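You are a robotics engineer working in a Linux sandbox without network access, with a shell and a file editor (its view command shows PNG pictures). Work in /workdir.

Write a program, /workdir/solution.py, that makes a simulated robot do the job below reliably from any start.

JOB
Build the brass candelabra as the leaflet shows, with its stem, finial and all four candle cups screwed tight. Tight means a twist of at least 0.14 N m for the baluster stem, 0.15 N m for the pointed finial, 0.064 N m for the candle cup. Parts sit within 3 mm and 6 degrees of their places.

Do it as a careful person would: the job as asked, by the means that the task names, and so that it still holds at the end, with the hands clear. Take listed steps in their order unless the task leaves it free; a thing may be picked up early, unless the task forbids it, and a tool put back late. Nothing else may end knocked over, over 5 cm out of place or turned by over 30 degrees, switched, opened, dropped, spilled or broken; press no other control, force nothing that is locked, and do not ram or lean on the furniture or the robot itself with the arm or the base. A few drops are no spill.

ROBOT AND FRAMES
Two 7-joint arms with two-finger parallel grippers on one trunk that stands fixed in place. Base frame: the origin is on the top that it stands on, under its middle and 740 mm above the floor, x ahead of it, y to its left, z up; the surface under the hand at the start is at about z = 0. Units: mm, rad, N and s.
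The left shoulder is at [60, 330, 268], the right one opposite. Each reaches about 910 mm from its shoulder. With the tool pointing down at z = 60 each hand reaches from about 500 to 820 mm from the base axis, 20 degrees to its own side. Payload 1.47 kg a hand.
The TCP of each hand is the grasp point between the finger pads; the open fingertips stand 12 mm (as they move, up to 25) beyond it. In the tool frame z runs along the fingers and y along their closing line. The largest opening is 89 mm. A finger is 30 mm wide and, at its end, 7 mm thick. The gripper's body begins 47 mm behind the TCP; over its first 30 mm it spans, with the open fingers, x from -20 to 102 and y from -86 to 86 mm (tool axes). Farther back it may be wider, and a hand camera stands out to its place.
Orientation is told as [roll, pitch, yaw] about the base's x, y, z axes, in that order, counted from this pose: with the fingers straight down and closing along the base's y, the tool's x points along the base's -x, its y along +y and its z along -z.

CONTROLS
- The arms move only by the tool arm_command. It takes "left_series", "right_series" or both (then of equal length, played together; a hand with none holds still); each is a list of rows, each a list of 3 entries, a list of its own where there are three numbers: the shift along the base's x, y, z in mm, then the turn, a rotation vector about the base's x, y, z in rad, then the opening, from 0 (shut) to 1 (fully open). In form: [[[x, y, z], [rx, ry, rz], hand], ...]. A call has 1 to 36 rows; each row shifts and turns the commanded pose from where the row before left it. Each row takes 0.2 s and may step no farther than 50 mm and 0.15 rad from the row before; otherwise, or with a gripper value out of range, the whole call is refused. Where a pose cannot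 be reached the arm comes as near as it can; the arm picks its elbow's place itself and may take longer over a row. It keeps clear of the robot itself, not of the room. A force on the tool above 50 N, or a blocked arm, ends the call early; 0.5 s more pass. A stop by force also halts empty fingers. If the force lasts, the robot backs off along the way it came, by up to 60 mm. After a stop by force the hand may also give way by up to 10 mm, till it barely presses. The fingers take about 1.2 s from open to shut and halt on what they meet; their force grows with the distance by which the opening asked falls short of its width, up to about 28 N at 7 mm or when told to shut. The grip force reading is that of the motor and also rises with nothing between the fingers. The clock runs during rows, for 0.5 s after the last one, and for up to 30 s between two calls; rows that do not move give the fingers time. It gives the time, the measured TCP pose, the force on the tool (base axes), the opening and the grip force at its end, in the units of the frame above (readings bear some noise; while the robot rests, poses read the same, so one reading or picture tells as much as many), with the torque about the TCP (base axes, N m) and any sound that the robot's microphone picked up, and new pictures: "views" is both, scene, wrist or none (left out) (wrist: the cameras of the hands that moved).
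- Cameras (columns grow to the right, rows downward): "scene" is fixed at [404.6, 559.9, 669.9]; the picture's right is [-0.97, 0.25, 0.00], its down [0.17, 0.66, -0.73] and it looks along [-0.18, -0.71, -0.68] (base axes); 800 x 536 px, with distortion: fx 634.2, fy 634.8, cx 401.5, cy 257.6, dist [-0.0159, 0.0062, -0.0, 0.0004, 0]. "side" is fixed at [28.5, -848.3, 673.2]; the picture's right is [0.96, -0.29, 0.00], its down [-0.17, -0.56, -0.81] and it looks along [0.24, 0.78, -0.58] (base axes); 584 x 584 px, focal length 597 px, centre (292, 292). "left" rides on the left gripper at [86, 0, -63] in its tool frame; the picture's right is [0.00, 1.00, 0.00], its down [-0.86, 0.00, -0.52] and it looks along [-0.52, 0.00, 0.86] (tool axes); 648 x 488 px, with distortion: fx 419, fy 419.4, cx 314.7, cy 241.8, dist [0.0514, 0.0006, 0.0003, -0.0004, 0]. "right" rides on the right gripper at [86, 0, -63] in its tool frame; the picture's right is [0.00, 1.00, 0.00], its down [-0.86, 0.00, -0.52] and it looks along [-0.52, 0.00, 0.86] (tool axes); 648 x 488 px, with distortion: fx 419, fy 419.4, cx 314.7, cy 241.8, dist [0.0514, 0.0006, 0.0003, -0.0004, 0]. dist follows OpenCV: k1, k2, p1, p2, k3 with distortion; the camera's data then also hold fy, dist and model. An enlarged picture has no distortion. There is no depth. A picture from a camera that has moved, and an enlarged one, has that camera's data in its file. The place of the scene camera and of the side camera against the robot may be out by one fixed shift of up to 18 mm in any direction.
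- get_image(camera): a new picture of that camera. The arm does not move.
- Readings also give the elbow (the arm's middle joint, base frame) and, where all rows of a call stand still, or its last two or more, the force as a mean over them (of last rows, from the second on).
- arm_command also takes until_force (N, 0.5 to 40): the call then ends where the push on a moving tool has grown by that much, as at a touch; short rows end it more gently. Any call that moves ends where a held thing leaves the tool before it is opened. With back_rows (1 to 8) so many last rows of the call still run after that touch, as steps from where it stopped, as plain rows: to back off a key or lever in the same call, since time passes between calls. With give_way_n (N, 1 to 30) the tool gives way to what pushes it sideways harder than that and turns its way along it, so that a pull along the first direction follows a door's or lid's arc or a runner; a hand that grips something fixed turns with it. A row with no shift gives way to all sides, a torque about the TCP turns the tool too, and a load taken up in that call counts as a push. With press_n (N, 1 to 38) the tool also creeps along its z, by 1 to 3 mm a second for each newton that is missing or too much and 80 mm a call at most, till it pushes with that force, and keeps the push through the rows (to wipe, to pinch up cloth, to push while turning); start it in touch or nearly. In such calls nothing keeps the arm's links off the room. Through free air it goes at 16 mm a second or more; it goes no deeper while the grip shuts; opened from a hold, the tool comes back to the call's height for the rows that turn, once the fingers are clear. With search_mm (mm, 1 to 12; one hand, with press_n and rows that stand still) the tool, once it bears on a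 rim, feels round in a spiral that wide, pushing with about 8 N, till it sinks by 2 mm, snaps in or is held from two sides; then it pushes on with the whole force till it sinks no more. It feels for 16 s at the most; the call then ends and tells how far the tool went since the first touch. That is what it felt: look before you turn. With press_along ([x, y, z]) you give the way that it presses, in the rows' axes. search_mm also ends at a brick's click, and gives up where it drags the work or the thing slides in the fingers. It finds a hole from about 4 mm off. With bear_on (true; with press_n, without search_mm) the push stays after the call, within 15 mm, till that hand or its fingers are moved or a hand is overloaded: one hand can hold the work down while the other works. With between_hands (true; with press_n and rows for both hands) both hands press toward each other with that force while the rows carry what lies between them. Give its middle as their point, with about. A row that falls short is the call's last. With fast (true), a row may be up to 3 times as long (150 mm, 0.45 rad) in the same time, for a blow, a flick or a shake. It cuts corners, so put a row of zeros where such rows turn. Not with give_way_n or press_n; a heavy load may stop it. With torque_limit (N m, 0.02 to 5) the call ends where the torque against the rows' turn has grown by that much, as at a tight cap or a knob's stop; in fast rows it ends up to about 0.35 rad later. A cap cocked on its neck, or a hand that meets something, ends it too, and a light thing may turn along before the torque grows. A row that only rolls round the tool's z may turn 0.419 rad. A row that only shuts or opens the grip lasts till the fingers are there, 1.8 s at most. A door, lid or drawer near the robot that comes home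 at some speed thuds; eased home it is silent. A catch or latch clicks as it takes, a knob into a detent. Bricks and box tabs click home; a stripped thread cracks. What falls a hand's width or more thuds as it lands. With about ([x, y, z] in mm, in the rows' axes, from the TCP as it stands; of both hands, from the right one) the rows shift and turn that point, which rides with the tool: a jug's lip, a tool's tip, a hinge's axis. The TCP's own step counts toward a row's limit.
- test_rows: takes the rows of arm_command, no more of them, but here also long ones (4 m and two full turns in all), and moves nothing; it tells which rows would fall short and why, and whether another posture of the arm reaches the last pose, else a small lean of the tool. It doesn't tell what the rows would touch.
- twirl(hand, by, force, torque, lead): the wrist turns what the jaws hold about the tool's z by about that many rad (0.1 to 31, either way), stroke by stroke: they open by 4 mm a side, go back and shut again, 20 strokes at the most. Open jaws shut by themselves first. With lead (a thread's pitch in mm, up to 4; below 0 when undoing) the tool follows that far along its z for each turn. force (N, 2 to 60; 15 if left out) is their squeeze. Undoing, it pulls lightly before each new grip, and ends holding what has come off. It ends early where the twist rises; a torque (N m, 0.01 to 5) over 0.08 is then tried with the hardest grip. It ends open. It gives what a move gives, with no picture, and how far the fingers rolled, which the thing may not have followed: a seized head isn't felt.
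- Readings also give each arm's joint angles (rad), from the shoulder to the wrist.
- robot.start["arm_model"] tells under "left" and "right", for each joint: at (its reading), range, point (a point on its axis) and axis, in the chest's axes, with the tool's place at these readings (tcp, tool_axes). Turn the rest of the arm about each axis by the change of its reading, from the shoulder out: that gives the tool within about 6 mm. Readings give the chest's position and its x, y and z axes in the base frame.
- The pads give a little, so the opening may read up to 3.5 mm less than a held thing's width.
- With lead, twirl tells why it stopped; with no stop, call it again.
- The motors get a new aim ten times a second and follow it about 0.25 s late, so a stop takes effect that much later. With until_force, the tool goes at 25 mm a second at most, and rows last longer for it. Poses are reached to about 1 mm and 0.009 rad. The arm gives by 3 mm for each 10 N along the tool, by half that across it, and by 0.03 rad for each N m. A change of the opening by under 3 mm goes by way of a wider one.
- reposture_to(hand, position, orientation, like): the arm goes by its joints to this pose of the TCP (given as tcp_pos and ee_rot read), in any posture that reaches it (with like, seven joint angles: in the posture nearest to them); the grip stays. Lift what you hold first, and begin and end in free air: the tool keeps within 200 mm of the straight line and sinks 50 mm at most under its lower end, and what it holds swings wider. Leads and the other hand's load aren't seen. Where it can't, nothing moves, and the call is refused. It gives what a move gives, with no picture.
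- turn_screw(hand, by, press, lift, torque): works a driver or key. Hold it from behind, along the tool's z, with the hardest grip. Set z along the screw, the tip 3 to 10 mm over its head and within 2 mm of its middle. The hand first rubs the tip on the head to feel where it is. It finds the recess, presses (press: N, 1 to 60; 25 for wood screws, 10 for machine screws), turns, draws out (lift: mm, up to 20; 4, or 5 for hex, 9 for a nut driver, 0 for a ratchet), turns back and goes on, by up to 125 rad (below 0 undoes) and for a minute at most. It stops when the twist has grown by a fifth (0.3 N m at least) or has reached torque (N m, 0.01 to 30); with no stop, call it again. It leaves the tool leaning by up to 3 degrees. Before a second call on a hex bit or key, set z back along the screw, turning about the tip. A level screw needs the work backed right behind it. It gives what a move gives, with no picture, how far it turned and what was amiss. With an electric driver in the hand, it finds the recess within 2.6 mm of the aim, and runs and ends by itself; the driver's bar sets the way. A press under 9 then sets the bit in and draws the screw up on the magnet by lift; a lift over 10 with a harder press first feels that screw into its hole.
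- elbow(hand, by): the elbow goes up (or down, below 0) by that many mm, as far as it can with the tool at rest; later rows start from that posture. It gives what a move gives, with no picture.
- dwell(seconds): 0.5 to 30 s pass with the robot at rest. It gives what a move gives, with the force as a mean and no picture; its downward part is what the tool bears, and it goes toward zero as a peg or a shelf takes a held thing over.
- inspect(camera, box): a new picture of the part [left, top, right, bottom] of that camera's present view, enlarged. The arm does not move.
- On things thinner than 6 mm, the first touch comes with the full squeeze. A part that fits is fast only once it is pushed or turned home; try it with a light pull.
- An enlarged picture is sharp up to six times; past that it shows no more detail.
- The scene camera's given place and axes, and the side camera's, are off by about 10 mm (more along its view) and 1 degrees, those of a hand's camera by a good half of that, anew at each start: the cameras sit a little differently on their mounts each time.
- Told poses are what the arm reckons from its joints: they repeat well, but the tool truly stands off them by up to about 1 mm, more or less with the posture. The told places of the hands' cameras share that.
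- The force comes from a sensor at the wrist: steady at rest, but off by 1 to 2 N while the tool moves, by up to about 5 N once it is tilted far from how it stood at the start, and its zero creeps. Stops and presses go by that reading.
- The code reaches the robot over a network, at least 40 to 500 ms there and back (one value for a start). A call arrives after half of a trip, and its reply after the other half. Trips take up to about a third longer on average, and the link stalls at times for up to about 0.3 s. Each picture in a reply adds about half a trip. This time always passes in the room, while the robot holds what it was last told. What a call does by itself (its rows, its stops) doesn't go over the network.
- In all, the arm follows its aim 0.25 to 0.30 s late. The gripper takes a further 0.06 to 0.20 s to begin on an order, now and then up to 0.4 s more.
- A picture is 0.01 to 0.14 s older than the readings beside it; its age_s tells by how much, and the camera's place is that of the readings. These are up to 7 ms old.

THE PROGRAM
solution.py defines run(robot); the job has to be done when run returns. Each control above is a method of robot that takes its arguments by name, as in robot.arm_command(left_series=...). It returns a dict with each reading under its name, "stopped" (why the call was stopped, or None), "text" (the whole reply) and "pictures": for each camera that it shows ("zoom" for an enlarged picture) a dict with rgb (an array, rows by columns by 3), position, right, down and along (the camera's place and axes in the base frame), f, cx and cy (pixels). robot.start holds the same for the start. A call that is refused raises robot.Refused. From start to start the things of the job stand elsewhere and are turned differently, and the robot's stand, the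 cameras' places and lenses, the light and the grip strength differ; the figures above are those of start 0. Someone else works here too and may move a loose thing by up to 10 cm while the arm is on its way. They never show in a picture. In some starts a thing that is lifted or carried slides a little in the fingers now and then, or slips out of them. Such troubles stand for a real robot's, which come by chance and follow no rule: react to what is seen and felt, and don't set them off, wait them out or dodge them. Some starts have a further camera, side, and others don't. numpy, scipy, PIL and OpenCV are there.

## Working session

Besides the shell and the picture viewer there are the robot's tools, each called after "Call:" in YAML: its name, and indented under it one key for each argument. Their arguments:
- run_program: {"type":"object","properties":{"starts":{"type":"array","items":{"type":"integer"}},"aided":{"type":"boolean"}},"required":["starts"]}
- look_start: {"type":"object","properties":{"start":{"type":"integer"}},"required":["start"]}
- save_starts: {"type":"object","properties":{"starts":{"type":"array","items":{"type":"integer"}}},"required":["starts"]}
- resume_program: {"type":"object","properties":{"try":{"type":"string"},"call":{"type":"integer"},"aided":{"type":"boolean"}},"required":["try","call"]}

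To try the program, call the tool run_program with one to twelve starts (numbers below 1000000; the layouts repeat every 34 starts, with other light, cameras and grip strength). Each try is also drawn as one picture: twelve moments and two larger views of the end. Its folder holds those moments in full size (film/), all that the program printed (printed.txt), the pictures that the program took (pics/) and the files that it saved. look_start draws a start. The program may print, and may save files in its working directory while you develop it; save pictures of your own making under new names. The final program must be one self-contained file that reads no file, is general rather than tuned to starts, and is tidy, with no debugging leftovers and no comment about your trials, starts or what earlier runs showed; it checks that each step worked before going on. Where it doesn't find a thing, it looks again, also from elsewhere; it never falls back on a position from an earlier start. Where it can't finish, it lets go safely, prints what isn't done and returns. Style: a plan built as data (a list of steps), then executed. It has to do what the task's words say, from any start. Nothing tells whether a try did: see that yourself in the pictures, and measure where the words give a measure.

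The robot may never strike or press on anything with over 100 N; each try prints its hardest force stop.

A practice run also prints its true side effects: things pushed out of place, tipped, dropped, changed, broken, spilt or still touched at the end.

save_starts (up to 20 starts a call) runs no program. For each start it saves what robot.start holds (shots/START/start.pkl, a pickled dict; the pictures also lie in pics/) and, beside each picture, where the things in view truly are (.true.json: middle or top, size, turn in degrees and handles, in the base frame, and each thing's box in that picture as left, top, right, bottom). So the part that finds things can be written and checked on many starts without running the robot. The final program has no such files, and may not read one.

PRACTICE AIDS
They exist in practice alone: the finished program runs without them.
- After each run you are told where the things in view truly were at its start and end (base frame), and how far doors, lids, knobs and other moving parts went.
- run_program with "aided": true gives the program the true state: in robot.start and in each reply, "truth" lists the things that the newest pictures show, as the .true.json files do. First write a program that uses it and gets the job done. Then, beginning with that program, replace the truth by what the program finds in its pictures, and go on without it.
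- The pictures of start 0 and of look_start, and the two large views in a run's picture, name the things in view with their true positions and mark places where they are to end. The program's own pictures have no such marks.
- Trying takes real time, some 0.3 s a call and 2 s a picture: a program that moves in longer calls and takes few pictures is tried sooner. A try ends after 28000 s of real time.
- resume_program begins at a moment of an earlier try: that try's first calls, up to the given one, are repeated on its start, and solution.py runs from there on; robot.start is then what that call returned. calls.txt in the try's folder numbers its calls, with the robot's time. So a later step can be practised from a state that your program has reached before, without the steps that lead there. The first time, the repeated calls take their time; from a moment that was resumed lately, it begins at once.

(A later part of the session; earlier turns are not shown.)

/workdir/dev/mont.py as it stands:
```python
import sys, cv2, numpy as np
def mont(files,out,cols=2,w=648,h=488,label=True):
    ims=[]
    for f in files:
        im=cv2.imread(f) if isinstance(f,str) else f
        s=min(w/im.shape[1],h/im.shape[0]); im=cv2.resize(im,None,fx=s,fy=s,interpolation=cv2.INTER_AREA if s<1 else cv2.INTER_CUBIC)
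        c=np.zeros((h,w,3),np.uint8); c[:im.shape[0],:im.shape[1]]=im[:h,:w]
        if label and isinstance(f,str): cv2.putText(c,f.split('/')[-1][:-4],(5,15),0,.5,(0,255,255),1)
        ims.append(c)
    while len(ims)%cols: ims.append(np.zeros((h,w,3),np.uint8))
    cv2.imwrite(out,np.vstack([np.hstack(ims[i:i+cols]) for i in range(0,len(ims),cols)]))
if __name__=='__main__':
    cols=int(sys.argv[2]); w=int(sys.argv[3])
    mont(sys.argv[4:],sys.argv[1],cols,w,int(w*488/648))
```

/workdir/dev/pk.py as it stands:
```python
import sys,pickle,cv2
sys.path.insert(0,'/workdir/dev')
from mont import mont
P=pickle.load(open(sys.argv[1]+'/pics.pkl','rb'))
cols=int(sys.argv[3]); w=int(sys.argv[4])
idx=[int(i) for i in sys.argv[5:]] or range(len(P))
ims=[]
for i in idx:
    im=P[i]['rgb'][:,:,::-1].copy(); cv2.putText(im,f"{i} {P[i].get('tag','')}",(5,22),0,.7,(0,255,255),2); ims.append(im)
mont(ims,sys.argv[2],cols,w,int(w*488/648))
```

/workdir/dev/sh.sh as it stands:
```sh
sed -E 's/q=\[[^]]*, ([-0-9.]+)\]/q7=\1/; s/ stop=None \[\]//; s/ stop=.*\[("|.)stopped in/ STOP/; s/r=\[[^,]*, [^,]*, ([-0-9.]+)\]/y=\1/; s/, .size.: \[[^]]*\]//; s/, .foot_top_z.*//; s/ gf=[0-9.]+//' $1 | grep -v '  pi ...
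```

```bash
cd /workdir; sh dev/sh.sh runs/008_start47/printed.txt 200 | head -120
```

```text
[501.0, 159.0] [332.  80.]
[17] grip t=10.7 p=[501.0, 159.8, 102.4] y=0.632 F=[0.1, 0.4, 0.2] T=[-0.05, 0.02, 0.01] gap=25.3 q7=-2.149
[45] down t=22.9 p=[331.9, 80.0, 163.1] y=-1.096 F=[-0.2, 0.4, -2.2] T=[-0.05, 0.07, -0.01] gap=25.6 q7=2.765 stop=stopped in row 2 (left hand): the force on the tool changed by as much as was asked; 
[48] press t=24.3 p=[332.0, 79.9, 163.1] y=-1.096 F=[-4.4, 2.9, 2.8] T=[-0.05, 0.09, 0.02] gap=25.6 q7=2.765 stop=None ['stops so far: 1, the hardest at 50 N']
   TRUTH {'name': 'baluster stem', 'centre': [332.0, 80.0, 107.0], 'yaw': 151.0, 'tilt': 0
[59] fwd t=27.6 p=[334.4, 79.3, 162.0] y=-0.134 F=[3.3, 0.8, -0.3] T=[0.03, -0.02, 0.02] gap=25.6 q7=-2.398 stop=None ['stops so far: 1, the hardest at 50 N']
   TRUTH {'name': 'baluster stem', 'centre': [334.0, 79.0, 106.0], 'yaw': -154.0, 'tilt': 0
[78] fwd t=36.1 p=[332.1, 78.9, 158.7] y=-0.152 F=[-2.5, -2.0, 0.1] T=[-0.08, 0.0, 0.03] gap=25.9 q7=-2.426 stop=None ['stops so far: 1, the hardest at 50 N']
[93] fwd t=43.9 p=[331.4, 78.9, 156.8] y=-0.148 F=[-2.9, -2.4, 0.4] T=[-0.03, 0.0, 0.03] gap=25.6 q7=-2.426 stop=None ['stops so far: 1, the hardest at 50 N']
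   TRUTH {'name': 'baluster stem', 'centre': [332.0, 78.0, 103.0], 'yaw': -46.0, 'tilt': 0
[111] fwd t=51.9 p=[332.0, 78.8, 156.2] y=-0.145 F=[-1.3, -2.8, 2.5] T=[0.0, -0.01, 0.03] gap=25.6 q7=-2.412 stop=None ['stops so far: 1, the hardest at 50 N']
[127] fwd t=59.9 p=[332.0, 79.5, 154.8] y=1.283 F=[-0.5, 1.0, 0.9] T=[-0.06, 0.01, -0.14] gap=25.3 q7=-1.051 stop=stopped in row 11 (left hand): the torque grew by the amount asked; the commanded pose
   TRUTH {'name': 'baluster stem', 'centre': [332.0, 79.0, 102.0], 'yaw': 153.0, 'tilt': 0
[136] fine t=63.8 p=[332.1, 79.5, 154.8] y=1.815 F=[-1.0, -0.2, 0.1] T=[-0.04, -0.07, 0.17] gap=25.9 q7=-0.539 stop=None ['stops so far: 1, the hardest at 50 N']
[138] fine t=64.8 p=[332.0, 79.5, 154.8] y=1.738 F=[-0.5, -0.4, -0.2] T=[0.02, -0.03, 0.23] gap=25.9 q7=-0.614 stop=None ['stops so far: 1, the hardest at 50 N']
[144] fine t=68.4 p=[332.1, 79.5, 154.8] y=2.258 F=[-0.3, 0.3, 0.2] T=[-0.07, -0.01, 0.24] gap=25.3 q7=-0.113 stop=None ['stops so far: 1, the hardest at 50 N']
   TRUTH {'name': 'baluster stem', 'centre': [332.0, 79.0, 102.0], 'yaw': 140.0, 'tilt': 0
[148] grip t=69.7 p=[332.1, 79.5, 154.8] y=2.25 F=[0.0, 0.7, 0.0] T=[-0.11, -0.01, 0.0] gap=43.2 q7=-0.122 stop=None ['stops so far: 1, the hardest at 50 N']
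   TRUTH {'name': 'candelabra foot', 'centre': [332.0, 79.0, 24.0], 'yaw': -103.0, 'tilt': 0
[164] grip t=79.5 p=[481.8, 79.0, 26.5] y=0.466 F=[0.2, 0.4, 0.0] T=[-0.1, -0.02, 0.01] gap=56.0 q7=-2.176 stop=None ['stops so far: 1, the hardest at 50 N']
[182] down t=87.9 p=[332.9, 78.7, 194.5] y=0.257 F=[-0.1, -0.5, -3.0] T=[0.08, -0.02, 0.01] gap=56.0 q7=-2.143 stop=stopped in row 4 (left hand): the force on the tool changed by as much as was asked;
[185] press t=89.3 p=[332.8, 79.1, 185.4] y=0.257 F=[-0.1, 0.4, -3.0] T=[-0.05, -0.02, 0.0] gap=56.0 q7=-2.143 stop=None ['stops so far: 1, the hardest at 50 N']
   TRUTH {'name': 'arm hub', 'centre': [333.0, 79.0, 168.0], 'yaw': -86.0, 'tilt': 0
[227] search t=107.6 p=[327.2, 82.7, 163.3] y=0.255 F=[1.8, -0.9, 4.6] T=[-0.06, -0.01, -0.02] gap=55.7 q7=-2.143 stop=None ['the left tool went since the first touch: [-5.7, 3.8, -2.0]', 'stops so fa
   TRUTH {'name': 'arm hub', 'centre': [327.0, 82.0, 148.0], 'yaw': -89.0, 'tilt': 0
[232] down t=108.9 p=[326.9, 82.7, 163.3] y=0.255 F=[2.2, -1.2, -2.1] T=[-0.04, -0.08, 0.01] gap=55.7 q7=-2.14 stop=stopped in row 2 (left hand): the force on the tool changed by as much as was asked;
[235] grip t=110.9 p=[325.2, 83.9, 163.4] y=0.255 F=[-0.4, 0.5, 0.1] T=[-0.07, -0.07, 0.01] gap=75.5 q7=-2.145 stop=None ['stops so far: 1, the hardest at 50 N']
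   TRUTH {'name': 'arm hub', 'centre': [327.0, 82.0, 148.0], 'yaw': -90.0, 'tilt': 0
[250] grip t=119.4 p=[329.2, -53.3, 55.4] y=0.044 F=[-0.8, -0.3, 0.8] T=[-0.07, -0.02, 0.0] gap=23.7 q7=-2.126 stop=None ['stops so far: 1, the hardest at 50 N']
[272] down t=131.7 p=[332.1, 78.9, 224.4] y=-1.096 F=[0.0, -0.1, 0.1] T=[-0.02, 0.0, 0.0] gap=23.7 q7=2.77 stop=stopped in row 4 (left hand): the force on the tool changed by as much as was asked; the
[275] press t=133.1 p=[332.4, 78.4, 224.3] y=-1.096 F=[-1.7, 1.2, 5.3] T=[0.01, 0.07, 0.0] gap=23.7 q7=2.77 stop=None ['stops so far: 1, the hardest at 50 N']
   TRUTH {'name': 'pointed finial', 'centre': [333.0, 78.0, 203.0], 'yaw': 65.0, 'tilt': 1
[284] fwd t=136.4 p=[332.6, 77.6, 223.9] y=-0.148 F=[-0.2, -1.4, 7.3] T=[-0.14, 0.0, 0.03] gap=23.7 q7=-2.304 stop=None ['stops so far: 1, the hardest at 50 N']
   TRUTH {'name': 'pointed finial', 'centre': [333.0, 77.0, 203.0], 'yaw': 119.0, 'tilt': 2
[302] fwd t=145.6 p=[332.4, 79.1, 218.6] y=-0.143 F=[-0.2, 0.3, -0.3] T=[-0.04, -0.03, 0.0] gap=0.0 q7=-2.304 stop=None ['stops so far: 1, the hardest at 50 N']
[316] fwd t=154.0 p=[332.3, 79.0, 217.2] y=-0.143 F=[-0.2, 0.4, -0.1] T=[-0.05, -0.03, 0.0] gap=0.0 q7=-2.304 stop=None ['stops so far: 1, the hardest at 50 N']
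   TRUTH {'name': 'pointed finial', 'centre': [527.0, 69.0, 12.0], 'yaw': 5.0, 'tilt': 87
[331] fwd t=162.5 p=[332.2, 79.0, 216.2] y=-0.143 F=[-0.2, 0.2, -0.1] T=[-0.02, -0.03, 0.0] gap=0.0 q7=-2.307 stop=None ['stops so far: 1, the hardest at 50 N']
[345] fwd t=171.0 p=[331.9, 79.1, 214.8] y=-0.146 F=[-0.5, 0.1, 0.3] T=[-0.01, -0.08, 0.0] gap=0.0 q7=-2.313 stop=None ['stops so far: 1, the hardest at 50 N']
   TRUTH {'name': 'pointed finial', 'centre': [527.0, 69.0, 12.0], 'yaw': 5.0, 'tilt': 87
[362] fwd t=179.5 p=[332.1, 79.0, 213.8] y=-0.147 F=[-0.4, -0.2, -0.3] T=[0.04, -0.06, 0.0] gap=0.0 q7=-2.318 stop=None ['stops so far: 1, the hardest at 50 N']
[376] fwd t=187.9 p=[332.1, 79.1, 212.7] y=-0.15 F=[-0.4, -0.1, -0.2] T=[0.02, -0.07, 0.0] gap=0.0 q7=-2.332 stop=None ['stops so far: 1, the hardest at 50 N']
   TRUTH {'name': 'pointed finial', 'centre': [527.0, 69.0, 12.0], 'yaw': 5.0, 'tilt': 87
[392] fwd t=196.6 p=[332.7, 79.0, 211.3] y=-0.147 F=[-0.3, -0.2, -0.1] T=[0.01, -0.05, 0.0] gap=0.0 q7=-2.323 stop=None ['stops so far: 1, the hardest at 50 N']
[407] fwd t=205.0 p=[332.4, 78.8, 209.8] y=-0.147 F=[-0.4, -0.2, -0.2] T=[0.02, -0.07, 0.01] gap=0.0 q7=-2.327 stop=None ['stops so far: 1, the hardest at 50 N']
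   TRUTH {'name': 'pointed finial', 'centre': [527.0, 69.0, 12.0], 'yaw': 5.0, 'tilt': 87
[423] fwd t=213.5 p=[332.1, 78.6, 208.6] y=-0.145 F=[0.0, 0.3, 0.0] T=[-0.05, 0.01, 0.0] gap=0.0 q7=-2.327 stop=None ['stops so far: 1, the hardest at 50 N']
[437] fwd t=221.7 p=[332.2, 79.3, 207.0] y=-0.148 F=[-0.4, 0.0, -0.1] T=[-0.01, -0.07, -0.01] gap=0.0 q7=-2.332 stop=None ['stops so far: 1, the hardest at 50 N']
   TRUTH {'name': 'pointed finial', 'centre': [527.0, 69.0, 12.0], 'yaw': 5.0, 'tilt': 87
[452] fwd t=230.3 p=[331.8, 78.9, 205.4] y=-0.145 F=[-0.1, 0.2, -0.2] T=[-0.04, -0.02, 0.0] gap=0.0 q7=-2.328 stop=None ['stops so far: 1, the hardest at 50 N']
[465] fwd t=238.9 p=[332.2, 79.3, 204.5] y=-0.145 F=[0.0, 0.2, 0.1] T=[-0.02, -0.01, 0.0] gap=0.0 q7=-2.339 stop=None ['stops so far: 1, the hardest at 50 N']
   TRUTH {'name': 'pointed finial', 'centre': [527.0, 69.0, 12.0], 'yaw': 5.0, 'tilt': 87
[478] fwd t=247.2 p=[332.0, 78.5, 202.8] y=-0.148 F=[-0.2, -0.2, -0.1] T=[0.02, -0.03, 0.01] gap=0.0 q7=-2.347 stop=None ['stops so far: 1, the hardest at 50 N']
[489] fwd t=255.4 p=[332.2, 78.7, 201.7] y=-0.145 F=[-0.2, 0.3, -0.1] T=[-0.03, -0.03, 0.0] gap=0.0 q7=-2.339 stop=None ['stops so far: 1, the hardest at 50 N']
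   TRUTH {'name': 'pointed finial', 'centre': [527.0, 69.0, 12.0], 'yaw': 5.0, 'tilt': 87
[503] fwd t=264.0 p=[332.2, 78.7, 200.2] y=-0.145 F=[0.0, 0.3, -0.3] T=[-0.04, -0.02, 0.0] gap=0.0 q7=-2.342 stop=None ['stops so far: 1, the hardest at 50 N']
[514] fine t=273.4 p=[332.3, 78.8, 200.0] y=-0.574 F=[-0.1, 0.1, -0.1] T=[-0.01, -0.02, 0.0] gap=0.0 q7=2.991 stop=None ['stops so far: 1, the hardest at 50 N']
[515] fine t=274.4 p=[332.5, 79.0, 200.0] y=-0.656 F=[-0.2, 0.2, -0.2] T=[-0.03, -0.04, -0.01] gap=0.0 q7=2.918 stop=None ['stops so far: 1, the hardest at 50 N']
[516] fine t=275.4 p=[332.3, 78.7, 199.9] y=-0.733 F=[-0.4, 0.4, 0.2] T=[-0.06, -0.06, 0.0] gap=0.0 q7=2.85 stop=None ['stops so far: 1, the hardest at 50 N']
[517] fine t=276.4 p=[332.6, 78.9, 199.8] y=-0.813 F=[-0.1, 0.2, 0.0] T=[-0.03, -0.03, -0.01] gap=0.0 q7=2.779 stop=None ['stops so far: 1, the hardest at 50 N']
[519] fine t=277.4 p=[332.3, 78.9, 200.3] y=-0.89 F=[-0.1, 0.2, 0.0] T=[-0.02, -0.02, -0.01] gap=0.0 q7=2.707 stop=None ['stops so far: 1, the hardest at 50 N']
[520] fine t=278.4 p=[332.3, 78.9, 200.2] y=-0.977 F=[-0.2, 0.3, 0.3] T=[-0.04, -0.03, 0.01] gap=0.0 q7=2.628 stop=None ['stops so far: 1, the hardest at 50 N']
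[524] fine t=282.4 p=[332.6, 78.8, 200.9] y=-0.454 F=[-0.2, 0.1, 0.0] T=[-0.02, -0.04, 0.0] gap=0.0 q7=2.955 stop=None ['stops so far: 1, the hardest at 50 N']
[525] fine t=283.4 p=[332.3, 78.6, 200.3] y=-0.532 F=[-0.2, 0.2, -0.1] T=[-0.02, -0.04, 0.0] gap=0.0 q7=2.887 stop=None ['stops so far: 1, the hardest at 50 N']
[527] fine t=284.4 p=[332.4, 78.6, 200.3] y=-0.611 F=[-0.6, 0.2, -0.1] T=[-0.02, -0.09, 0.0] gap=0.0 q7=2.822 stop=None ['stops so far: 1, the hardest at 50 N']
[528] fine t=285.5 p=[332.3, 78.5, 200.3] y=-0.695 F=[-0.5, 0.1, 0.2] T=[-0.01, -0.08, -0.01] gap=0.0 q7=2.751 stop=None ['stops so far: 1, the hardest at 50 N']
[529] fine t=286.5 p=[332.5, 78.6, 200.3] y=-0.775 F=[-0.1, 0.2, 0.4] T=[-0.01, -0.02, 0.01] gap=0.0 q7=2.681 stop=None ['stops so far: 1, the hardest at 50 N']
[530] fine t=287.4 p=[332.3, 78.4, 200.2] y=-0.855 F=[-0.4, 0.4, 0.1] T=[-0.04, -0.07, 0.0] gap=0.0 q7=2.613 stop=None ['stops so far: 1, the hardest at 50 N']
   TRUTH {'name': 'pointed finial', 'centre': [527.0, 69.0, 12.0], 'yaw': 5.0, 'tilt': 87
[533] grip t=289.2 p=[332.2, 78.5, 200.7] y=-0.853 F=[-0.4, 0.4, 0.2] T=[-0.05, -0.08, 0.0] gap=40.3 q7=2.613 stop=None ['stops so far: 1, the hardest at 50 N']
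   TRUTH {'name': 'arm hub', 'centre': [327.0, 82.0, 148.0], 'yaw': -90.0, 'tilt': 0
[542] grip t=297.2 p=[190.7, 75.5, 42.1] y=-1.901 F=[-0.3, 0.2, 0.0] T=[-0.05, -0.04, 0.0] gap=9.0 q7=2.323 stop=None ['stops so far: 1, the hardest at 50 N']
[556] down t=306.2 p=[375.7, 78.5, 199.0] y=-3.14 F=[-0.6, 0.0, 0.1] T=[0.03, -0.03, -0.01] gap=9.0 q7=0.672 stop=stopped in row 5 (left hand): the force on the tool changed by as much as was asked; t
[558] press t=307.6 p=[376.1, 78.3, 198.6] y=-3.14 F=[0.7, 0.9, 4.0] T=[-0.02, 0.04, -0.02] gap=9.0 q7=0.672 stop=None ['stops so far: 1, the hardest at 50 N']
   TRUTH {'name': 'scroll arm', 'centre': [391.0, 78.0, 184.0], 'yaw': -1.0, 'tilt': 1
[591] search t=323.9 p=[372.8, 82.2, 190.2] y=3.101 F=[-1.0, -0.1, 1.4] T=[-0.04, 0.1, 0.02] gap=9.0 q7=0.618 stop=stopped in row 4 (left hand): it sank and bears again, or is held from two sides; the
[595] grip t=325.1 p=[373.3, 82.7, 189.9] y=3.101 F=[-0.4, 0.3, -0.2] T=[-0.03, -0.07, -0.01] gap=26.2 q7=0.616 stop=None ['heard: thud', 'stops so far: 1, the hardest at 50 N']
   TRUTH {'name': 'scroll arm', 'centre': [462.0, 170.0, 8.0], 'yaw': -156.0, 'tilt': 82
[611] grip t=335.1 p=[323.8, -199.1, 38.2] y=-0.108 F=[-0.7, 0.1, 0.3] T=[0.0, -0.1, -0.01] gap=46.7 q7=-2.117 stop=None ['stops so far: 1, the hardest at 50 N']
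[639] down t=347.8 p=[431.0, 155.8, 200.7] y=3.138 F=[-0.1, 0.1, -0.4] T=[-0.01, -0.03, 0.0] gap=46.7 q7=0.433 stop=None ['stops so far: 1, the hardest at 50 N']
[642] press t=349.2 p=[430.7, 156.2, 190.5] y=3.138 F=[-0.7, 0.1, -0.1] T=[0.0, -0.12, 0.0] gap=46.7 q7=0.433 stop=None ['stops so far: 1, the hardest at 50 N']
   TRUTH {'name': 'drip pan', 'centre': [430.0, 156.0, 173.0], 'yaw': 102.0, 'tilt': 0
[646] grip t=350.7 p=[430.7, 156.2, 190.6] y=3.138 F=[-0.9, 0.1, 0.2] T=[0.0, -0.16, 0.0] gap=70.7 q7=0.433 stop=None ['heard: thud', 'stops so far: 1, the hardest at 50 N']
   TRUTH {'name': 'drip pan', 'centre': [424.0, 135.0, 11.0], 'yaw': 107.0, 'tilt': 17
[663] grip t=361.5 p=[455.4, -136.0, 44.7] y=0.131 F=[-1.4, 1.2, 2.1] T=[-0.01, -0.1, -0.01] gap=27.5 q7=-2.121 stop=None ['stops so far: 1, the hardest at 50 N']
[691] down t=375.0 p=[431.1, 156.0, 223.7] y=-0.791 F=[-0.7, 0.2, -0.9] T=[-0.02, -0.12, -0.01] gap=27.5 q7=2.782 stop=None ['stops so far: 1, the hardest at 50 N']
[694] press t=376.4 p=[431.1, 155.7, 213.1] y=-0.791 F=[-0.4, 0.6, -0.6] T=[-0.08, -0.07, 0.0] gap=27.5 q7=2.782 stop=None ['stops so far: 1, the hardest at 50 N']
   TRUTH {'name': 'candle cup', 'centre': [431.0, 156.0, 189.0], 'yaw': 64.0, 'tilt': 0
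[703] fwd t=379.7 p=[430.7, 156.0, 212.3] y=0.171 F=[-0.5, 0.5, -1.1] T=[-0.06, -0.1, -0.01] gap=27.5 q7=-2.468 stop=None ['stops so far: 1, the hardest at 50 N']
   TRUTH {'name': 'candle cup', 'centre': [430.0, 156.0, 188.0], 'yaw': 120.0, 'tilt': 0
[720] fwd t=388.3 p=[431.3, 156.2, 210.7] y=0.164 F=[-0.3, 0.2, -0.2] T=[-0.02, -0.06, -0.02] gap=0.0 q7=-2.478 stop=None ['stops so far: 1, the hardest at 50 N']
[733] fwd t=396.7 p=[430.5, 155.7, 209.5] y=0.162 F=[-0.2, 0.1, 0.0] T=[0.0, -0.04, -0.02] gap=0.0 q7=-2.477 stop=None ['stops so far: 1, the hardest at 50 N']
   TRUTH {'name': 'candle cup', 'centre': [371.0, 134.0, 14.0], 'yaw': -138.0, 'tilt': 88
[746] fwd t=405.2 p=[430.3, 155.6, 207.7] y=0.16 F=[-0.6, 0.1, 0.0] T=[0.0, -0.1, -0.01] gap=0.0 q7=-2.478 stop=None ['stops so far: 1, the hardest at 50 N']
[758] fwd t=413.9 p=[430.9, 156.3, 206.5] y=0.161 F=[-0.7, 0.2, -0.1] T=[-0.02, -0.12, -0.01] gap=0.0 q7=-2.48 stop=None ['stops so far: 1, the hardest at 50 N']
   TRUTH {'name': 'candle cup', 'centre': [371.0, 134.0, 14.0], 'yaw': -138.0, 'tilt': 88
[769] fwd t=422.4 p=[431.2, 155.9, 205.7] y=0.162 F=[-0.6, -0.3, 0.0] T=[0.05, -0.09, -0.01] gap=0.0 q7=-2.484 stop=None ['stops so far: 1, the hardest at 50 N']
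[781] fwd t=431.3 p=[431.0, 155.8, 204.2] y=0.166 F=[-0.7, -0.2, 0.1] T=[0.03, -0.11, -0.01] gap=0.0 q7=-2.48 stop=None ['stops so far: 1, the hardest at 50 N']
   TRUTH {'name': 'candle cup', 'centre': [371.0, 134.0, 14.0], 'yaw': -138.0, 'tilt': 88
[793] fwd t=439.8 p=[430.8, 155.9, 203.1] y=0.159 F=[-0.7, -0.1, 0.1] T=[0.02, -0.11, -0.01] gap=0.0 q7=-2.489 stop=None ['stops so far: 1, the hardest at 50 N']
[803] fwd t=448.2 p=[430.7, 156.1, 201.4] y=0.164 F=[-0.5, 0.0, -0.1] T=[0.01, -0.08, -0.01] gap=0.0 q7=-2.485 stop=None ['stops so far: 1, the hardest at 50 N']
   TRUTH {'name': 'candle cup', 'centre': [371.0, 134.0, 14.0], 'yaw': -138.0, 'tilt': 88
[817] fwd t=457.0 p=[431.0, 156.0, 199.7] y=0.161 F=[-0.4, 0.1, 0.2] T=[-0.02, -0.06, 0.0] gap=0.0 q7=-2.492 stop=None ['stops so far: 1, the hardest at 50 N']
[828] fwd t=465.6 p=[431.2, 156.2, 198.6] y=0.161 F=[-0.8, 0.4, -0.3] T=[-0.05, -0.13, 0.0] gap=0.0 q7=-2.489 stop=None ['stops so far: 1, the hardest at 50 N']
   TRUTH {'name': 'candle cup', 'centre': [371.0, 134.0, 14.0], 'yaw': -138.0, 'tilt': 88
[840] fwd t=474.5 p=[430.8, 156.1, 197.4] y=0.162 F=[-0.5, 0.3, -0.1] T=[-0.05, -0.08, -0.01] gap=0.0 q7=-2.489 stop=None ['stops so far: 1, the hardest at 50 N']
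[848] fwd t=482.9 p=[430.7, 156.1, 196.3] y=0.164 F=[-0.4, 0.2, -0.3] T=[-0.03, -0.08, 0.0] gap=0.0 q7=-2.487 stop=None ['stops so far: 1, the hardest at 50 N']
   TRUTH {'name': 'candle cup', 'centre': [371.0, 134.0, 14.0], 'yaw': -138.0, 'tilt': 88
[857] fwd t=491.4 p=[430.9, 156.6, 195.0] y=0.166 F=[-0.8, 0.0, -0.2] T=[0.03, -0.14, -0.02] gap=0.0 q7=-2.485 stop=None ['stops so far: 1, the hardest at 50 N']
[865] fwd t=499.9 p=[431.0, 156.2, 193.7] y=0.164 F=[-0.8, 0.2, -0.1] T=[0.0, -0.12, 0.0] gap=0.0 q7=-2.489 stop=None ['stops so far: 1, the hardest at 50 N']
   TRUTH {'name': 'candle cup', 'centre': [371.0, 134.0, 14.0], 'yaw': -138.0, 'tilt': 88
[875] fwd t=508.4 p=[431.0, 155.9, 192.0] y=0.161 F=[-0.5, 0.0, -0.2] T=[0.0, -0.09, -0.01] gap=0.0 q7=-2.492 stop=None ['stops so far: 1, the hardest at 50 N']
[886] fine t=519.1 p=[431.0, 156.2, 192.1] y=-0.27 F=[-0.5, 0.2, 0.1] T=[-0.02, -0.09, 0.0] gap=0.0 q7=2.946 stop=None ['stops so far: 1, the hardest at 50 N']
[887] fine t=520.1 p=[430.9, 156.1, 192.1] y=-0.351 F=[-0.3, 0.0, 0.0] T=[0.02, -0.06, -0.01] gap=0.0 q7=2.882 stop=None ['stops so far: 1, the hardest at 50 N']
[889] fine t=521.1 p=[431.1, 156.5, 192.1] y=-0.428 F=[-0.6, -0.2, -0.1] T=[0.05, -0.09, -0.01] gap=0.0 q7=2.815 stop=None ['stops so far: 1, the hardest at 50 N']
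[890] fine t=522.1 p=[431.0, 156.3, 192.0] y=-0.504 F=[-0.8, 0.1, -0.1] T=[0.0, -0.14, -0.01] gap=0.0 q7=2.749 stop=None ['stops so far: 1, the hardest at 50 N']
[891] fine t=523.1 p=[431.1, 156.4, 192.0] y=-0.588 F=[-0.8, 0.1, -0.1] T=[0.01, -0.12, -0.01] gap=0.0 q7=2.677 stop=None ['stops so far: 1, the hardest at 50 N']
[892] fine t=524.2 p=[431.2, 156.3, 192.0] y=-0.67 F=[-0.8, -0.3, -0.2] T=[0.06, -0.13, -0.01] gap=0.0 q7=2.608 stop=None ['stops so far: 1, the hardest at 50 N']
[896] fine t=528.2 p=[431.0, 155.5, 191.7] y=-0.148 F=[-0.2, 0.3, -0.2] T=[-0.04, -0.04, -0.01] gap=0.0 q7=2.932 stop=None ['stops so far: 1, the hardest at 50 N']
[897] fine t=529.2 p=[431.2, 156.6, 191.8] y=-0.227 F=[-0.5, 0.0, -0.2] T=[0.02, -0.08, -0.01] gap=0.0 q7=2.864 stop=None ['stops so far: 1, the hardest at 50 N']
```

View /workdir/runs/008_start47/film.png

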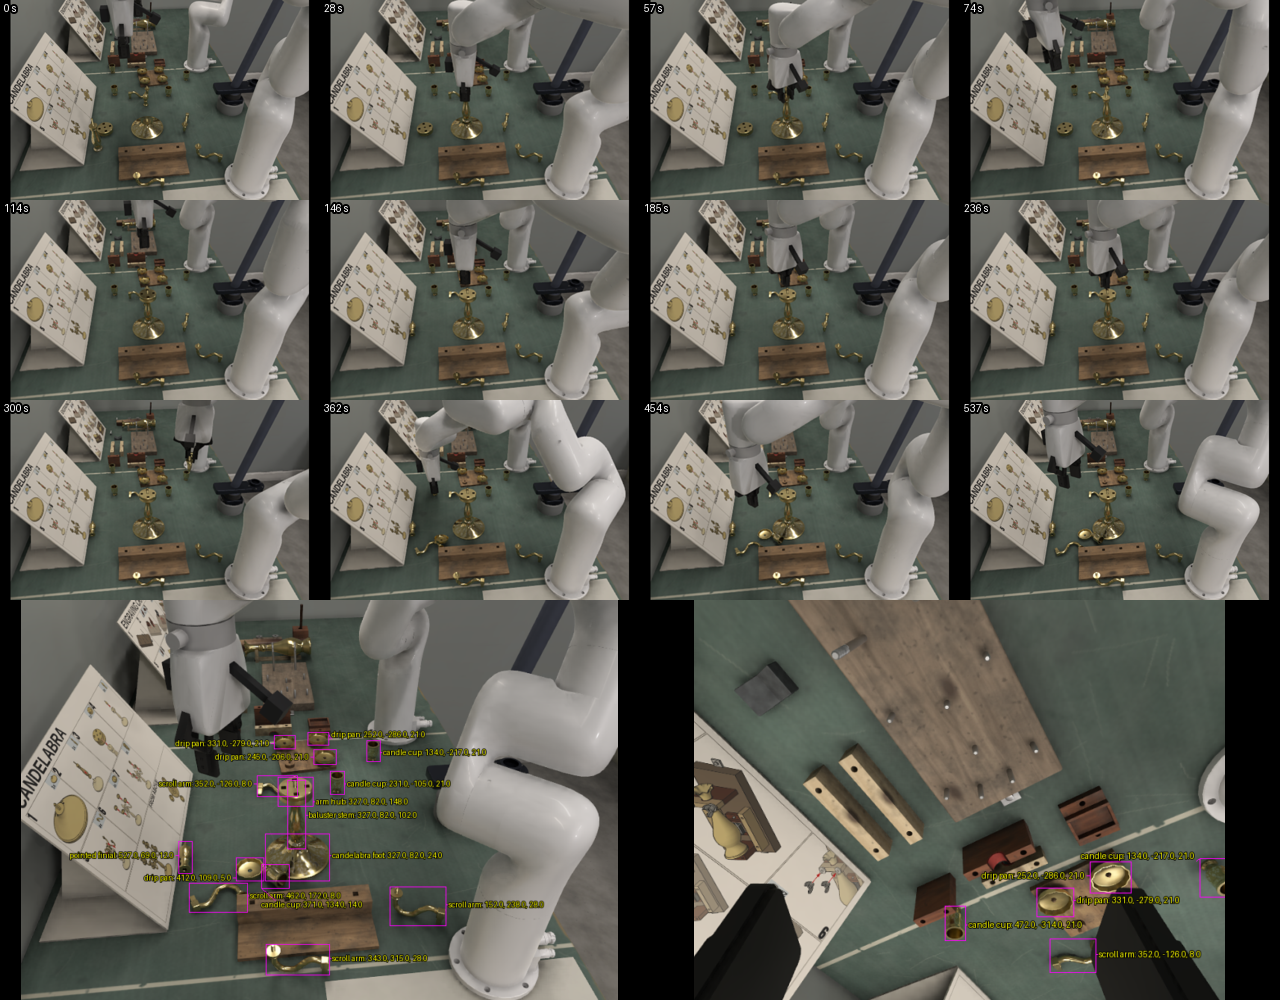

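View /workdir/start0/pics/000_scene.png

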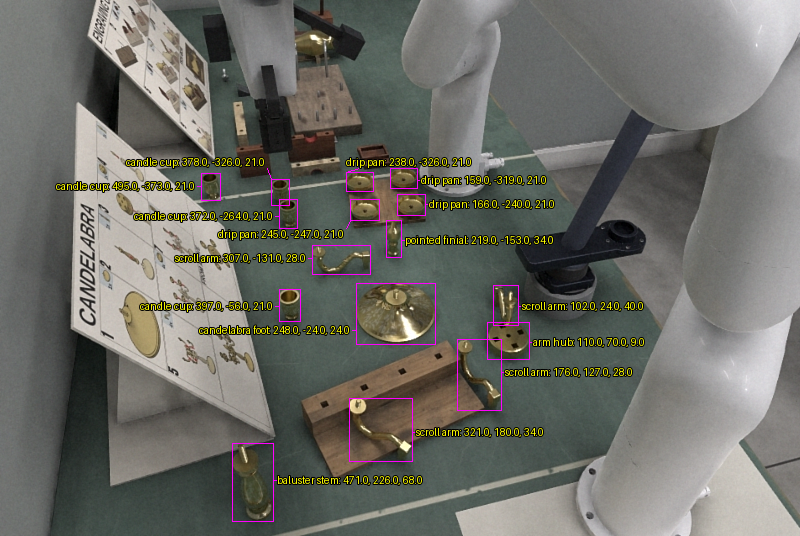

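```bash
cd /workdir; cat > dev/truth.py <<'E'
import json,glob,numpy as np
def things(s):
    out=[]
    for f in sorted(glob.glob(f'/workdir/shots/{s}/pics/*.true.json')):
        for t in json.load(open(f))['things']:
            if not any(o['name']==t['name'] and o['centre']==t['centre'] for o in out): out.append(t)
    return out
SHORT={'candelabra foot':'foot','arm hub':'hub','scroll arm':'arm','drip pan':'pan','baluster stem':'stem','pointed finial':'finial','candle cup':'cup'}
E
python - <<'E'
import sys; sys.path.insert(0,'dev')
from truth import *
for s in range(34):
    T=things(s); f=[t for t in T if 'foot' in t['name']][0]['centre'][:2]
    d=lambda t:np.hypot(t['centre'][0]-f[0],t['centre'][1]-f[1])
    dl=lambda p:np.hypot(p[0]-60,p[1]-330); dr=lambda p:np.hypot(p[0]-60,p[1]+330)
    near=[f"{SHORT[t['name']]}{d(t):.0f}" for t in sorted(T,key=d)[1:] if d(t)<190]
    onlyL=[SHORT[t['name']] for t in T if not 210<dr(t['centre'])<680]; onlyR=[SHORT[t['name']] for t in T if not 210<dl(t['centre'])<680]
    print(s,len(T),f,f'L{dl(f):.0f} R{dr(f):.0f}',' '.join(near),'|L:',' '.join(onlyL),'|R:',' '.join(onlyR))
E
```

```text
0 16 [248.0, -24.0] L401 R359 arm122 finial132 cup152 arm154 hub167 arm167 |L: pan pan pan pan stem |R: cup cup
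1 16 [320.0, -49.0] L460 R383 stem113 cup178 cup178 arm181 |L: pan pan arm |R: arm pan finial cup
2 16 [159.0, 109.0] L242 R450 arm143 |L: arm arm arm |R: arm arm finial
3 16 [261.0, 86.0] L316 R462 hub135 arm144 arm145 arm161 finial175 cup180 |L: pan arm |R: arm cup cup
4 16 [388.0, 2.0] L464 R467 arm124 pan141 arm156 hub166 pan173 |L: stem finial cup |R: arm arm cup cup
5 16 [192.0, 41.0] L318 R394 cup107 arm131 |L: pan pan |R: arm
6 16 [346.0, -76.0] L497 R383 cup108 arm120 stem127 finial137 cup178 |L: pan pan |R: arm pan pan cup cup
7 16 [145.0, 68.0] L275 R407 arm124 stem157 arm178 |L: pan pan finial |R: arm pan
8 16 [317.0, 139.0] L320 R535 arm118 cup123 stem127 hub150 |L: arm arm |R: arm arm
9 16 [141.0, 32.0] L309 R371 cup119 cup128 finial143 stem170 arm181 arm181 arm189 |L: pan arm pan |R: arm arm
10 16 [234.0, 281.0] L181 R635 arm144 pan177 pan182 |L: hub arm arm arm arm stem |R: foot arm
11 16 [294.0, -31.0] L430 R380 pan130 stem135 arm139 pan140 arm170 arm175 |L:  |R: arm cup cup
12 16 [306.0, 62.0] L364 R463 arm127 stem142 cup148 arm152 arm183 |L: cup |R: arm arm cup
13 16 [332.0, 80.0] L369 R492 finial133 arm137 hub150 arm183 stem187 |L: pan arm cup |R: arm cup
14 16 [389.0, 14.0] L456 R476 hub128 stem130 arm143 cup163 cup165 |L: pan arm pan |R: finial cup
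15 16 [305.0, 104.0] L333 R498 arm122 arm136 cup145 hub148 cup166 cup181 finial188 |L: arm pan stem finial |R: arm cup
16 16 [311.0, -30.0] L439 R391 arm117 finial164 arm166 cup175 arm176 hub180 |L: pan pan pan |R: arm cup cup
17 16 [322.0, 46.0] L386 R458 arm103 arm124 stem135 hub137 finial176 arm183 |L: pan arm cup |R: cup cup
18 16 [264.0, 35.0] L359 R418 stem112 hub128 cup147 arm181 |L: pan arm |R: arm cup
19 16 [300.0, -28.0] L431 R386 cup121 pan142 pan143 finial165 hub171 arm173 arm185 stem190 |L: pan cup |R: arm cup
20 16 [324.0, -103.0] L507 R348 arm137 hub139 arm141 pan141 pan158 cup173 cup182 |L: pan |R: arm pan cup cup cup
21 16 [341.0, -56.0] L477 R392 cup108 stem125 cup131 pan142 hub182 arm185 pan186 |L: arm pan pan cup |R: arm finial cup
22 16 [396.0, 34.0] L448 R495 arm139 cup146 arm159 cup181 |L: pan pan arm |R: hub arm finial
23 16 [294.0, -30.0] L429 R380 pan126 finial131 cup135 hub152 cup179 pan181 arm186 stem188 |L: pan arm |R: arm cup
24 16 [324.0, 32.0] L398 R448 cup112 finial148 stem164 cup173 arm177 hub189 |L: pan arm arm pan |R: arm cup
25 16 [274.0, -140.0] L516 R286 cup140 pan145 pan152 arm158 stem159 |L: cup cup |R: hub arm pan pan finial cup cup cup
26 16 [219.0, 30.0] L340 R394 cup116 pan128 arm134 pan154 cup156 arm161 |L: arm stem |R: arm
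27 16 [204.0, -35.0] L392 R328 cup118 arm131 pan134 cup149 pan156 |L: pan arm |R: arm arm cup
28 16 [308.0, 198.0] L281 R583 hub138 arm144 pan148 arm149 pan163 cup176 |L: hub arm arm arm finial |R: arm arm
29 16 [193.0, 107.0] L260 R457 arm140 cup150 arm177 |L: arm |R: arm cup
30 16 [320.0, 87.0] L356 R491 hub112 cup113 stem118 cup123 arm146 cup147 arm157 |L: arm arm finial |R: 
31 16 [317.0, -85.0] L488 R355 stem118 arm137 pan145 cup151 hub165 cup174 pan187 |L: cup |R: arm arm pan pan finial cup cup
32 16 [311.0, 93.0] L345 R492 cup126 stem133 cup147 hub152 arm160 pan163 cup183 |L: arm arm |R: arm arm
33 16 [188.0, -68.0] L418 R292 cup146 pan165 |L: pan pan pan pan stem |R: hub cup cup
```

```bash
cd /workdir; python - <<'E'
import cv2,glob,os,numpy as np
fs=[f for s in range(40) for f in glob.glob(f'shots/{s}/pics/000_side.png')]
print(len(fs))
ims=[cv2.imread(f) for f in fs[:2]]
cv2.imwrite('view/a.png',np.hstack(ims))
E
python dev/pk.py runs/004_start3 view/b.png 3 520 0 2 4 8 14 16
```

```text
40
```

View /workdir/view/a.png

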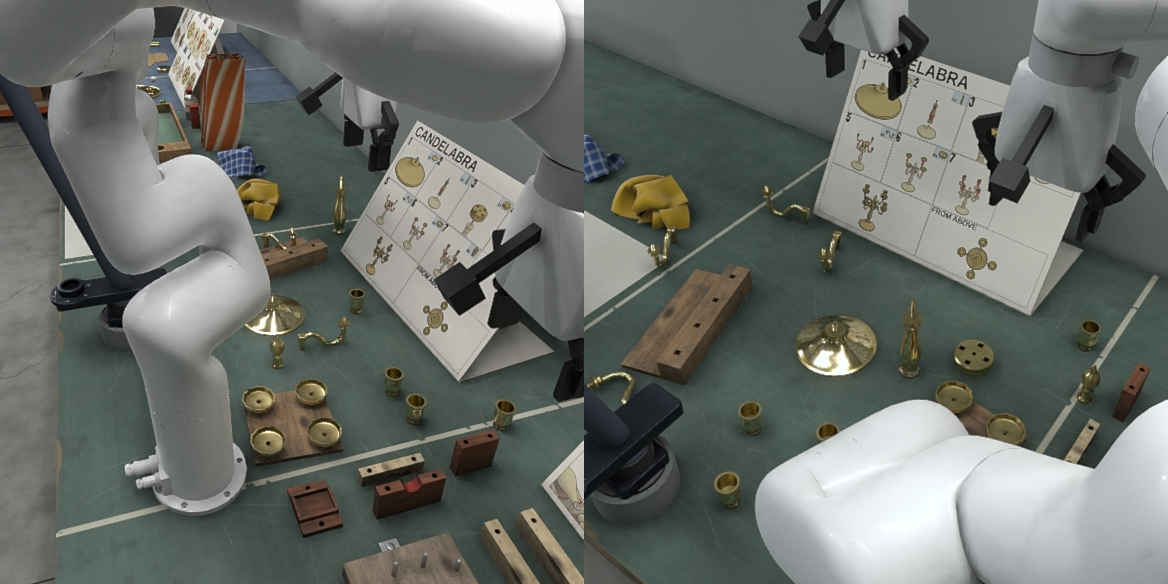

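View /workdir/view/b.png

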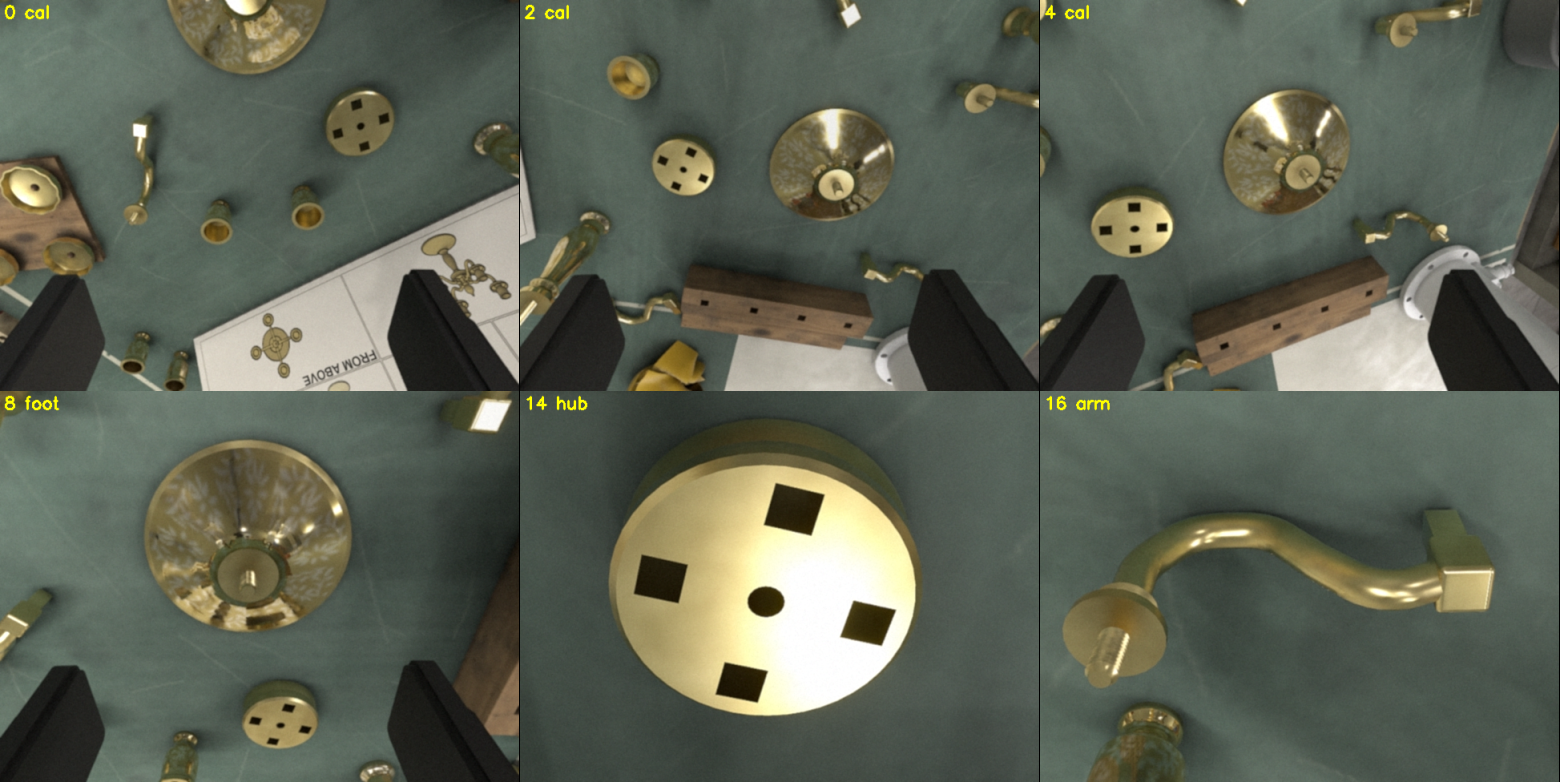

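```bash
cd /workdir; python - <<'E'
import sys,pickle; sys.path.insert(0,'dev')
from truth import *
import numpy as np
rows=[]
for s in range(34):
    T=things(s)
    for t in T:
        p=t['centre']; dl=np.hypot(p[0]-60,p[1]-330); dr=np.hypot(p[0]-60,p[1]+330); dp=np.hypot(p[0],p[1])
        if min(dl,dr)<205 or dp<140: rows.append((min(dl,dr),f"{s}:{SHORT[t['name']]}({p[0]:.0f},{p[1]:.0f}) {min(dl,dr):.0f}/{max(dl,dr):.0f} P{dp:.0f}"+(f" t{t['tilt']}" if t['tilt']>3 else '')))
print('; '.join(r for _,r in sorted(rows)))
print()
print('; '.join(f"{s}:({t['centre'][0]:.0f},{t['centre'][1]:.0f},{t['centre'][2]:.0f}) t{t['tilt']}" for s in range(40) for t in things(s) if t['tilt']>3))
for s in range(0,40,3):
    S=pickle.load(open(f'shots/{s}/start.pkl','rb')); print(s,S['left_tcp_pos'],S['left_ee_rot'],S['right_tcp_pos'],S['right_ee_rot'],S['chest position'],np.round(S['arm_model']['left']['point'][0],1))
print(S['arm_model']['left'])
E
```

```text
7:finial(145,-279) 99/615 P314; 0:pan(159,-319) 100/657 P356; 17:cup(135,-245) 113/580 P280; 8:arm(134,244) 113/579 P278; 33:pan(148,-257) 114/594 P297; 33:pan(177,-332) 117/672 P376; 16:pan(177,-313) 118/654 P360; 18:arm(106,221) 118/553 P245; 9:arm(105,218) 121/550 P242; 32:arm(130,231) 121/565 P265; 10:arm(126,439) 127/772 P457; 23:arm(164,254) 129/593 P302 t82; 13:arm(152,238) 130/575 P282; 24:pan(129,-218) 132/552 P253; 32:arm(159,419) 133/756 P448; 13:cup(134,-217) 135/552 P255; 12:cup(31,-198) 135/529 P200; 15:arm(197,333) 137/677 P387 t80; 0:pan(166,-240) 139/580 P292; 21:arm(129,207) 141/541 P244; 16:pan(167,-233) 144/573 P287; 2:arm(172,423) 146/761 P457; 2:arm(185,250) 148/593 P311; 25:cup(187,-408) 149/749 P449; 7:pan(210,-331) 150/678 P392; 24:arm(208,304) 150/651 P368 t80; 27:arm(177,232) 153/574 P292; 14:pan(207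,-287) 153/634 P354; 16:arm(201,269) 154/615 P336; 9:pan(206,-281) 154/628 P348; 5:arm(190,245) 155/590 P310; 8:arm(211,368) 156/714 P424 t82; 7:arm(188,241) 156/585 P306; 18:pan(201,-261) 157/608 P329; 6:arm(164,211) 158/551 P267; 22:pan(206,-266) 159/614 P336; 6:pan(219,-345) 160/693 P409; 9:arm(168,211) 161/552 P270 t82; 28:arm(164,207) 161/547 P264; 4:arm(173,215) 161/557 P276 t74; 20:arm(167,208) 162/549 P267; 24:pan(202,-251) 162/598 P322; 21:pan(216,-272) 166/622 P347; 28:arm(146,473) 167/808 P495; 7:pan(210,-251) 170/600 P327; 21:cup(150,-186) 170/524 P239; 3:arm(155,185) 173/524 P241; 6:pan(221,-265) 174/616 P345; 5:pan(233,-311) 174/664 P389; 22:arm(227,280) 174/632 P360 t78; 27:pan(215,-248) 175/598 P328; 25:arm(187,208) 176/553 P280; 20:pan(236,-306) 178/660 P386; 0:pan(238,-326) 178/680 P404; 5:pan(210,-234) 178/584 P314; 31:arm(217,244) 179/595 P327; 1:pan(239,-313) 180/667 P394; 4:arm(237,296) 180/651 P379 t10; 10:foot(234,281) 181/635 P366; 31:cup(193,-207) 181/553 P283; 19:cup(67,-148) 182/478 P162; 14:pan(198,-207) 185/554 P286; 22:pan(183,-190) 186/534 P264; 12:arm(160,172) 187/512 P235; 33:pan(223,-229) 192/582 P320; 33:pan(251,-304) 193/662 P394; 9:pan(207,-201) 196/551 P289; 13:pan(252,-286) 197/645 P381; 17:pan(240,-250) 197/607 P347; 15:pan(177,-171) 197/514 P246; 16:pan(256,-303) 198/663 P397; 25:cup(134,-146) 198/482 P198; 4:cup(254,-276) 201/636 P375; 27:arm(259,296) 202/657 P393 t78; 0:pan(245,-247) 203/606 P348; 7:cup(76,-115) 216/445 P138; 1:cup(52,-104) 226/434 P116; 11:finial(96,-78) 255/410 P124; 0:hub(110,70) 265/403 P130; 7:arm(119,-53) 283/388 P130; 19:hub(129,-37) 301/373 P134; 0:arm(102,24) 309/356 P105 t21

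0:(321,180,34) t10; 0:(102,24,40) t21; 1:(77,125,8) t82; 3:(432,306,8) t82; 4:(173,215,12) t74; 4:(237,296,34) t10; 6:(435,177,34) t10; 7:(336,-85,18) t72; 8:(211,368,8) t82; 9:(168,211,8) t82; 10:(378,278,12) t114; 15:(197,333,12) t80; 17:(347,-75,17) t59; 21:(472,313,12) t93; 22:(227,280,12) t78; 23:(164,254,8) t82; 24:(208,304,10) t80; 26:(510,106,8) t82; 27:(259,296,12) t78; 30:(401,337,30) t7; 33:(356,258,12) t79; 34:(321,180,34) t10; 34:(102,24,40) t21; 35:(77,125,8) t82; 37:(432,306,8) t82; 38:(173,215,12) t74; 38:(237,296,34) t10
0 [386.8, -67.3, 318.6] [0.0, 0.0, 0.004] [348.2, -537.6, 327.3] [0.0, 0.0, 0.002] [0.3, -0.2, 268.0] [ 60. 330.   0.]
3 [459.2, 56.4, 246.5] [0.002, 0.0, 0.0] [443.0, -315.2, 250.6] [0.0, 0.0, 0.0] [0.0, 0.0, 268.0] [ 60. 330.   0.]
6 [462.4, -22.3, 244.2] [0.0, 0.0, 0.002] [415.5, -437.8, 342.9] [0.002, 0.002, -0.002] [-0.0, -0.0, 268.1] [ 60. 330.   0.]
9 [445.9, 123.7, 250.6] [0.0, 0.0, 0.0] [411.6, -292.3, 266.1] [0.0, 0.0, 0.0] [0.0, -0.0, 267.8] [ 60. 330.   0.]
12 [387.1, 56.8, 318.4] [-0.004, -0.002, 0.0] [377.4, -268.7, 350.5] [-0.004, 0.0, -0.005] [0.1, 0.0, 268.0] [ 60. 330.   0.]
15 [348.0, 179.6, 350.2] [0.0, 0.0, 0.0] [356.1, -162.2, 349.4] [0.0, 0.0, 0.0] [0.2, -0.1, 267.9] [ 60. 330.   0.]
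18 [460.7, 46.5, 246.8] [-0.001, -0.001, 0.0] [429.7, -464.8, 316.4] [0.0, 0.0, 0.0] [-0.0, -0.0, 268.2] [ 60. 330.   0.]
21 [384.1, 75.6, 293.4] [0.0, 0.0, 0.0] [466.9, -335.2, 271.2] [-0.001, 0.0, 0.0] [-0.1, 0.0, 268.0] [ 60. 330.   0.]
24 [446.1, 123.7, 273.3] [0.0, 0.0, 0.0] [383.6, -257.5, 295.2] [0.0, 0.0, 0.002] [0.1, -0.0, 267.8] [ 60. 330.   0.]
27 [359.3, 156.1, 338.3] [-0.002, 0.0, 0.002] [427.0, -178.7, 277.4] [0.0, 0.0, 0.0] [0.2, 0.1, 267.9] [ 60. 330.   0.]
30 [428.2, 174.1, 288.9] [0.0, 0.002, 0.002] [347.6, -182.2, 340.6] [0.0, 0.002, -0.002] [-0.0, 0.1, 268.0] [ 60. 330.   0.]
33 [461.8, 34.8, 220.3] [0.0, 0.0, 0.0] [445.9, -460.1, 275.8] [0.0, 0.0, 0.0] [0.0, -0.0, 268.0] [ 60. 330.   0.]
36 [356.0, 162.7, 317.6] [0.0, 0.0, 0.0] [376.4, -107.2, 313.6] [0.0, 0.001, 0.0] [0.1, -0.0, 267.9] [ 60. 330.   0.]
39 [458.3, 64.1, 265.1] [0.0, 0.0, 0.0] [389.7, -250.0, 328.3] [0.002, 0.0, 0.0] [0.0, -0.0, 267.9] [ 60. 330.   0.]
{'at': [0.46129, 0.00925, 0.12863, 1.923, -0.00122, 1.20986, -2.55185], 'range': [[-3.05433, 3.05433], [-2.02458, 2.05949], [-3.05433, 3.05433], [-0.05236, 3.15905], [-3.05433, 3.05433], [-1.65806, 3.10669], [-3.05433, 3.05433]], 'point': [[60.0, 330.0, 0.0], [60.0, 330.0, 0.0], [62.4, 328.8, 293.0], [106.0, 299.6, 292.5], [395.0, 106.1, 244.0], [395.0, 106.1, 244.0], [458.1, 63.8, 146.9]], 'axis': [[0.0, 0.0, -1.0], [0.4451, 0.8955, 0.0], [-0.0083, 0.0041, -1.0], [0.5562, 0.831, -0.0012], [-0.7772, 0.5206, 0.3535], [0.5566, 0.8308, -0.0001], [0.0003, -0.0001, 1.0]], 'slides': [False, False, False, False, False, False, False], 'tcp': [458.1, 63.8, -2.9], 'tool_axes': [[-1.0, 0.0005, 0.0003], [0.0005, 1.0, 0.0001], [-0.0003, 0.0001, -1.0]]}
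```

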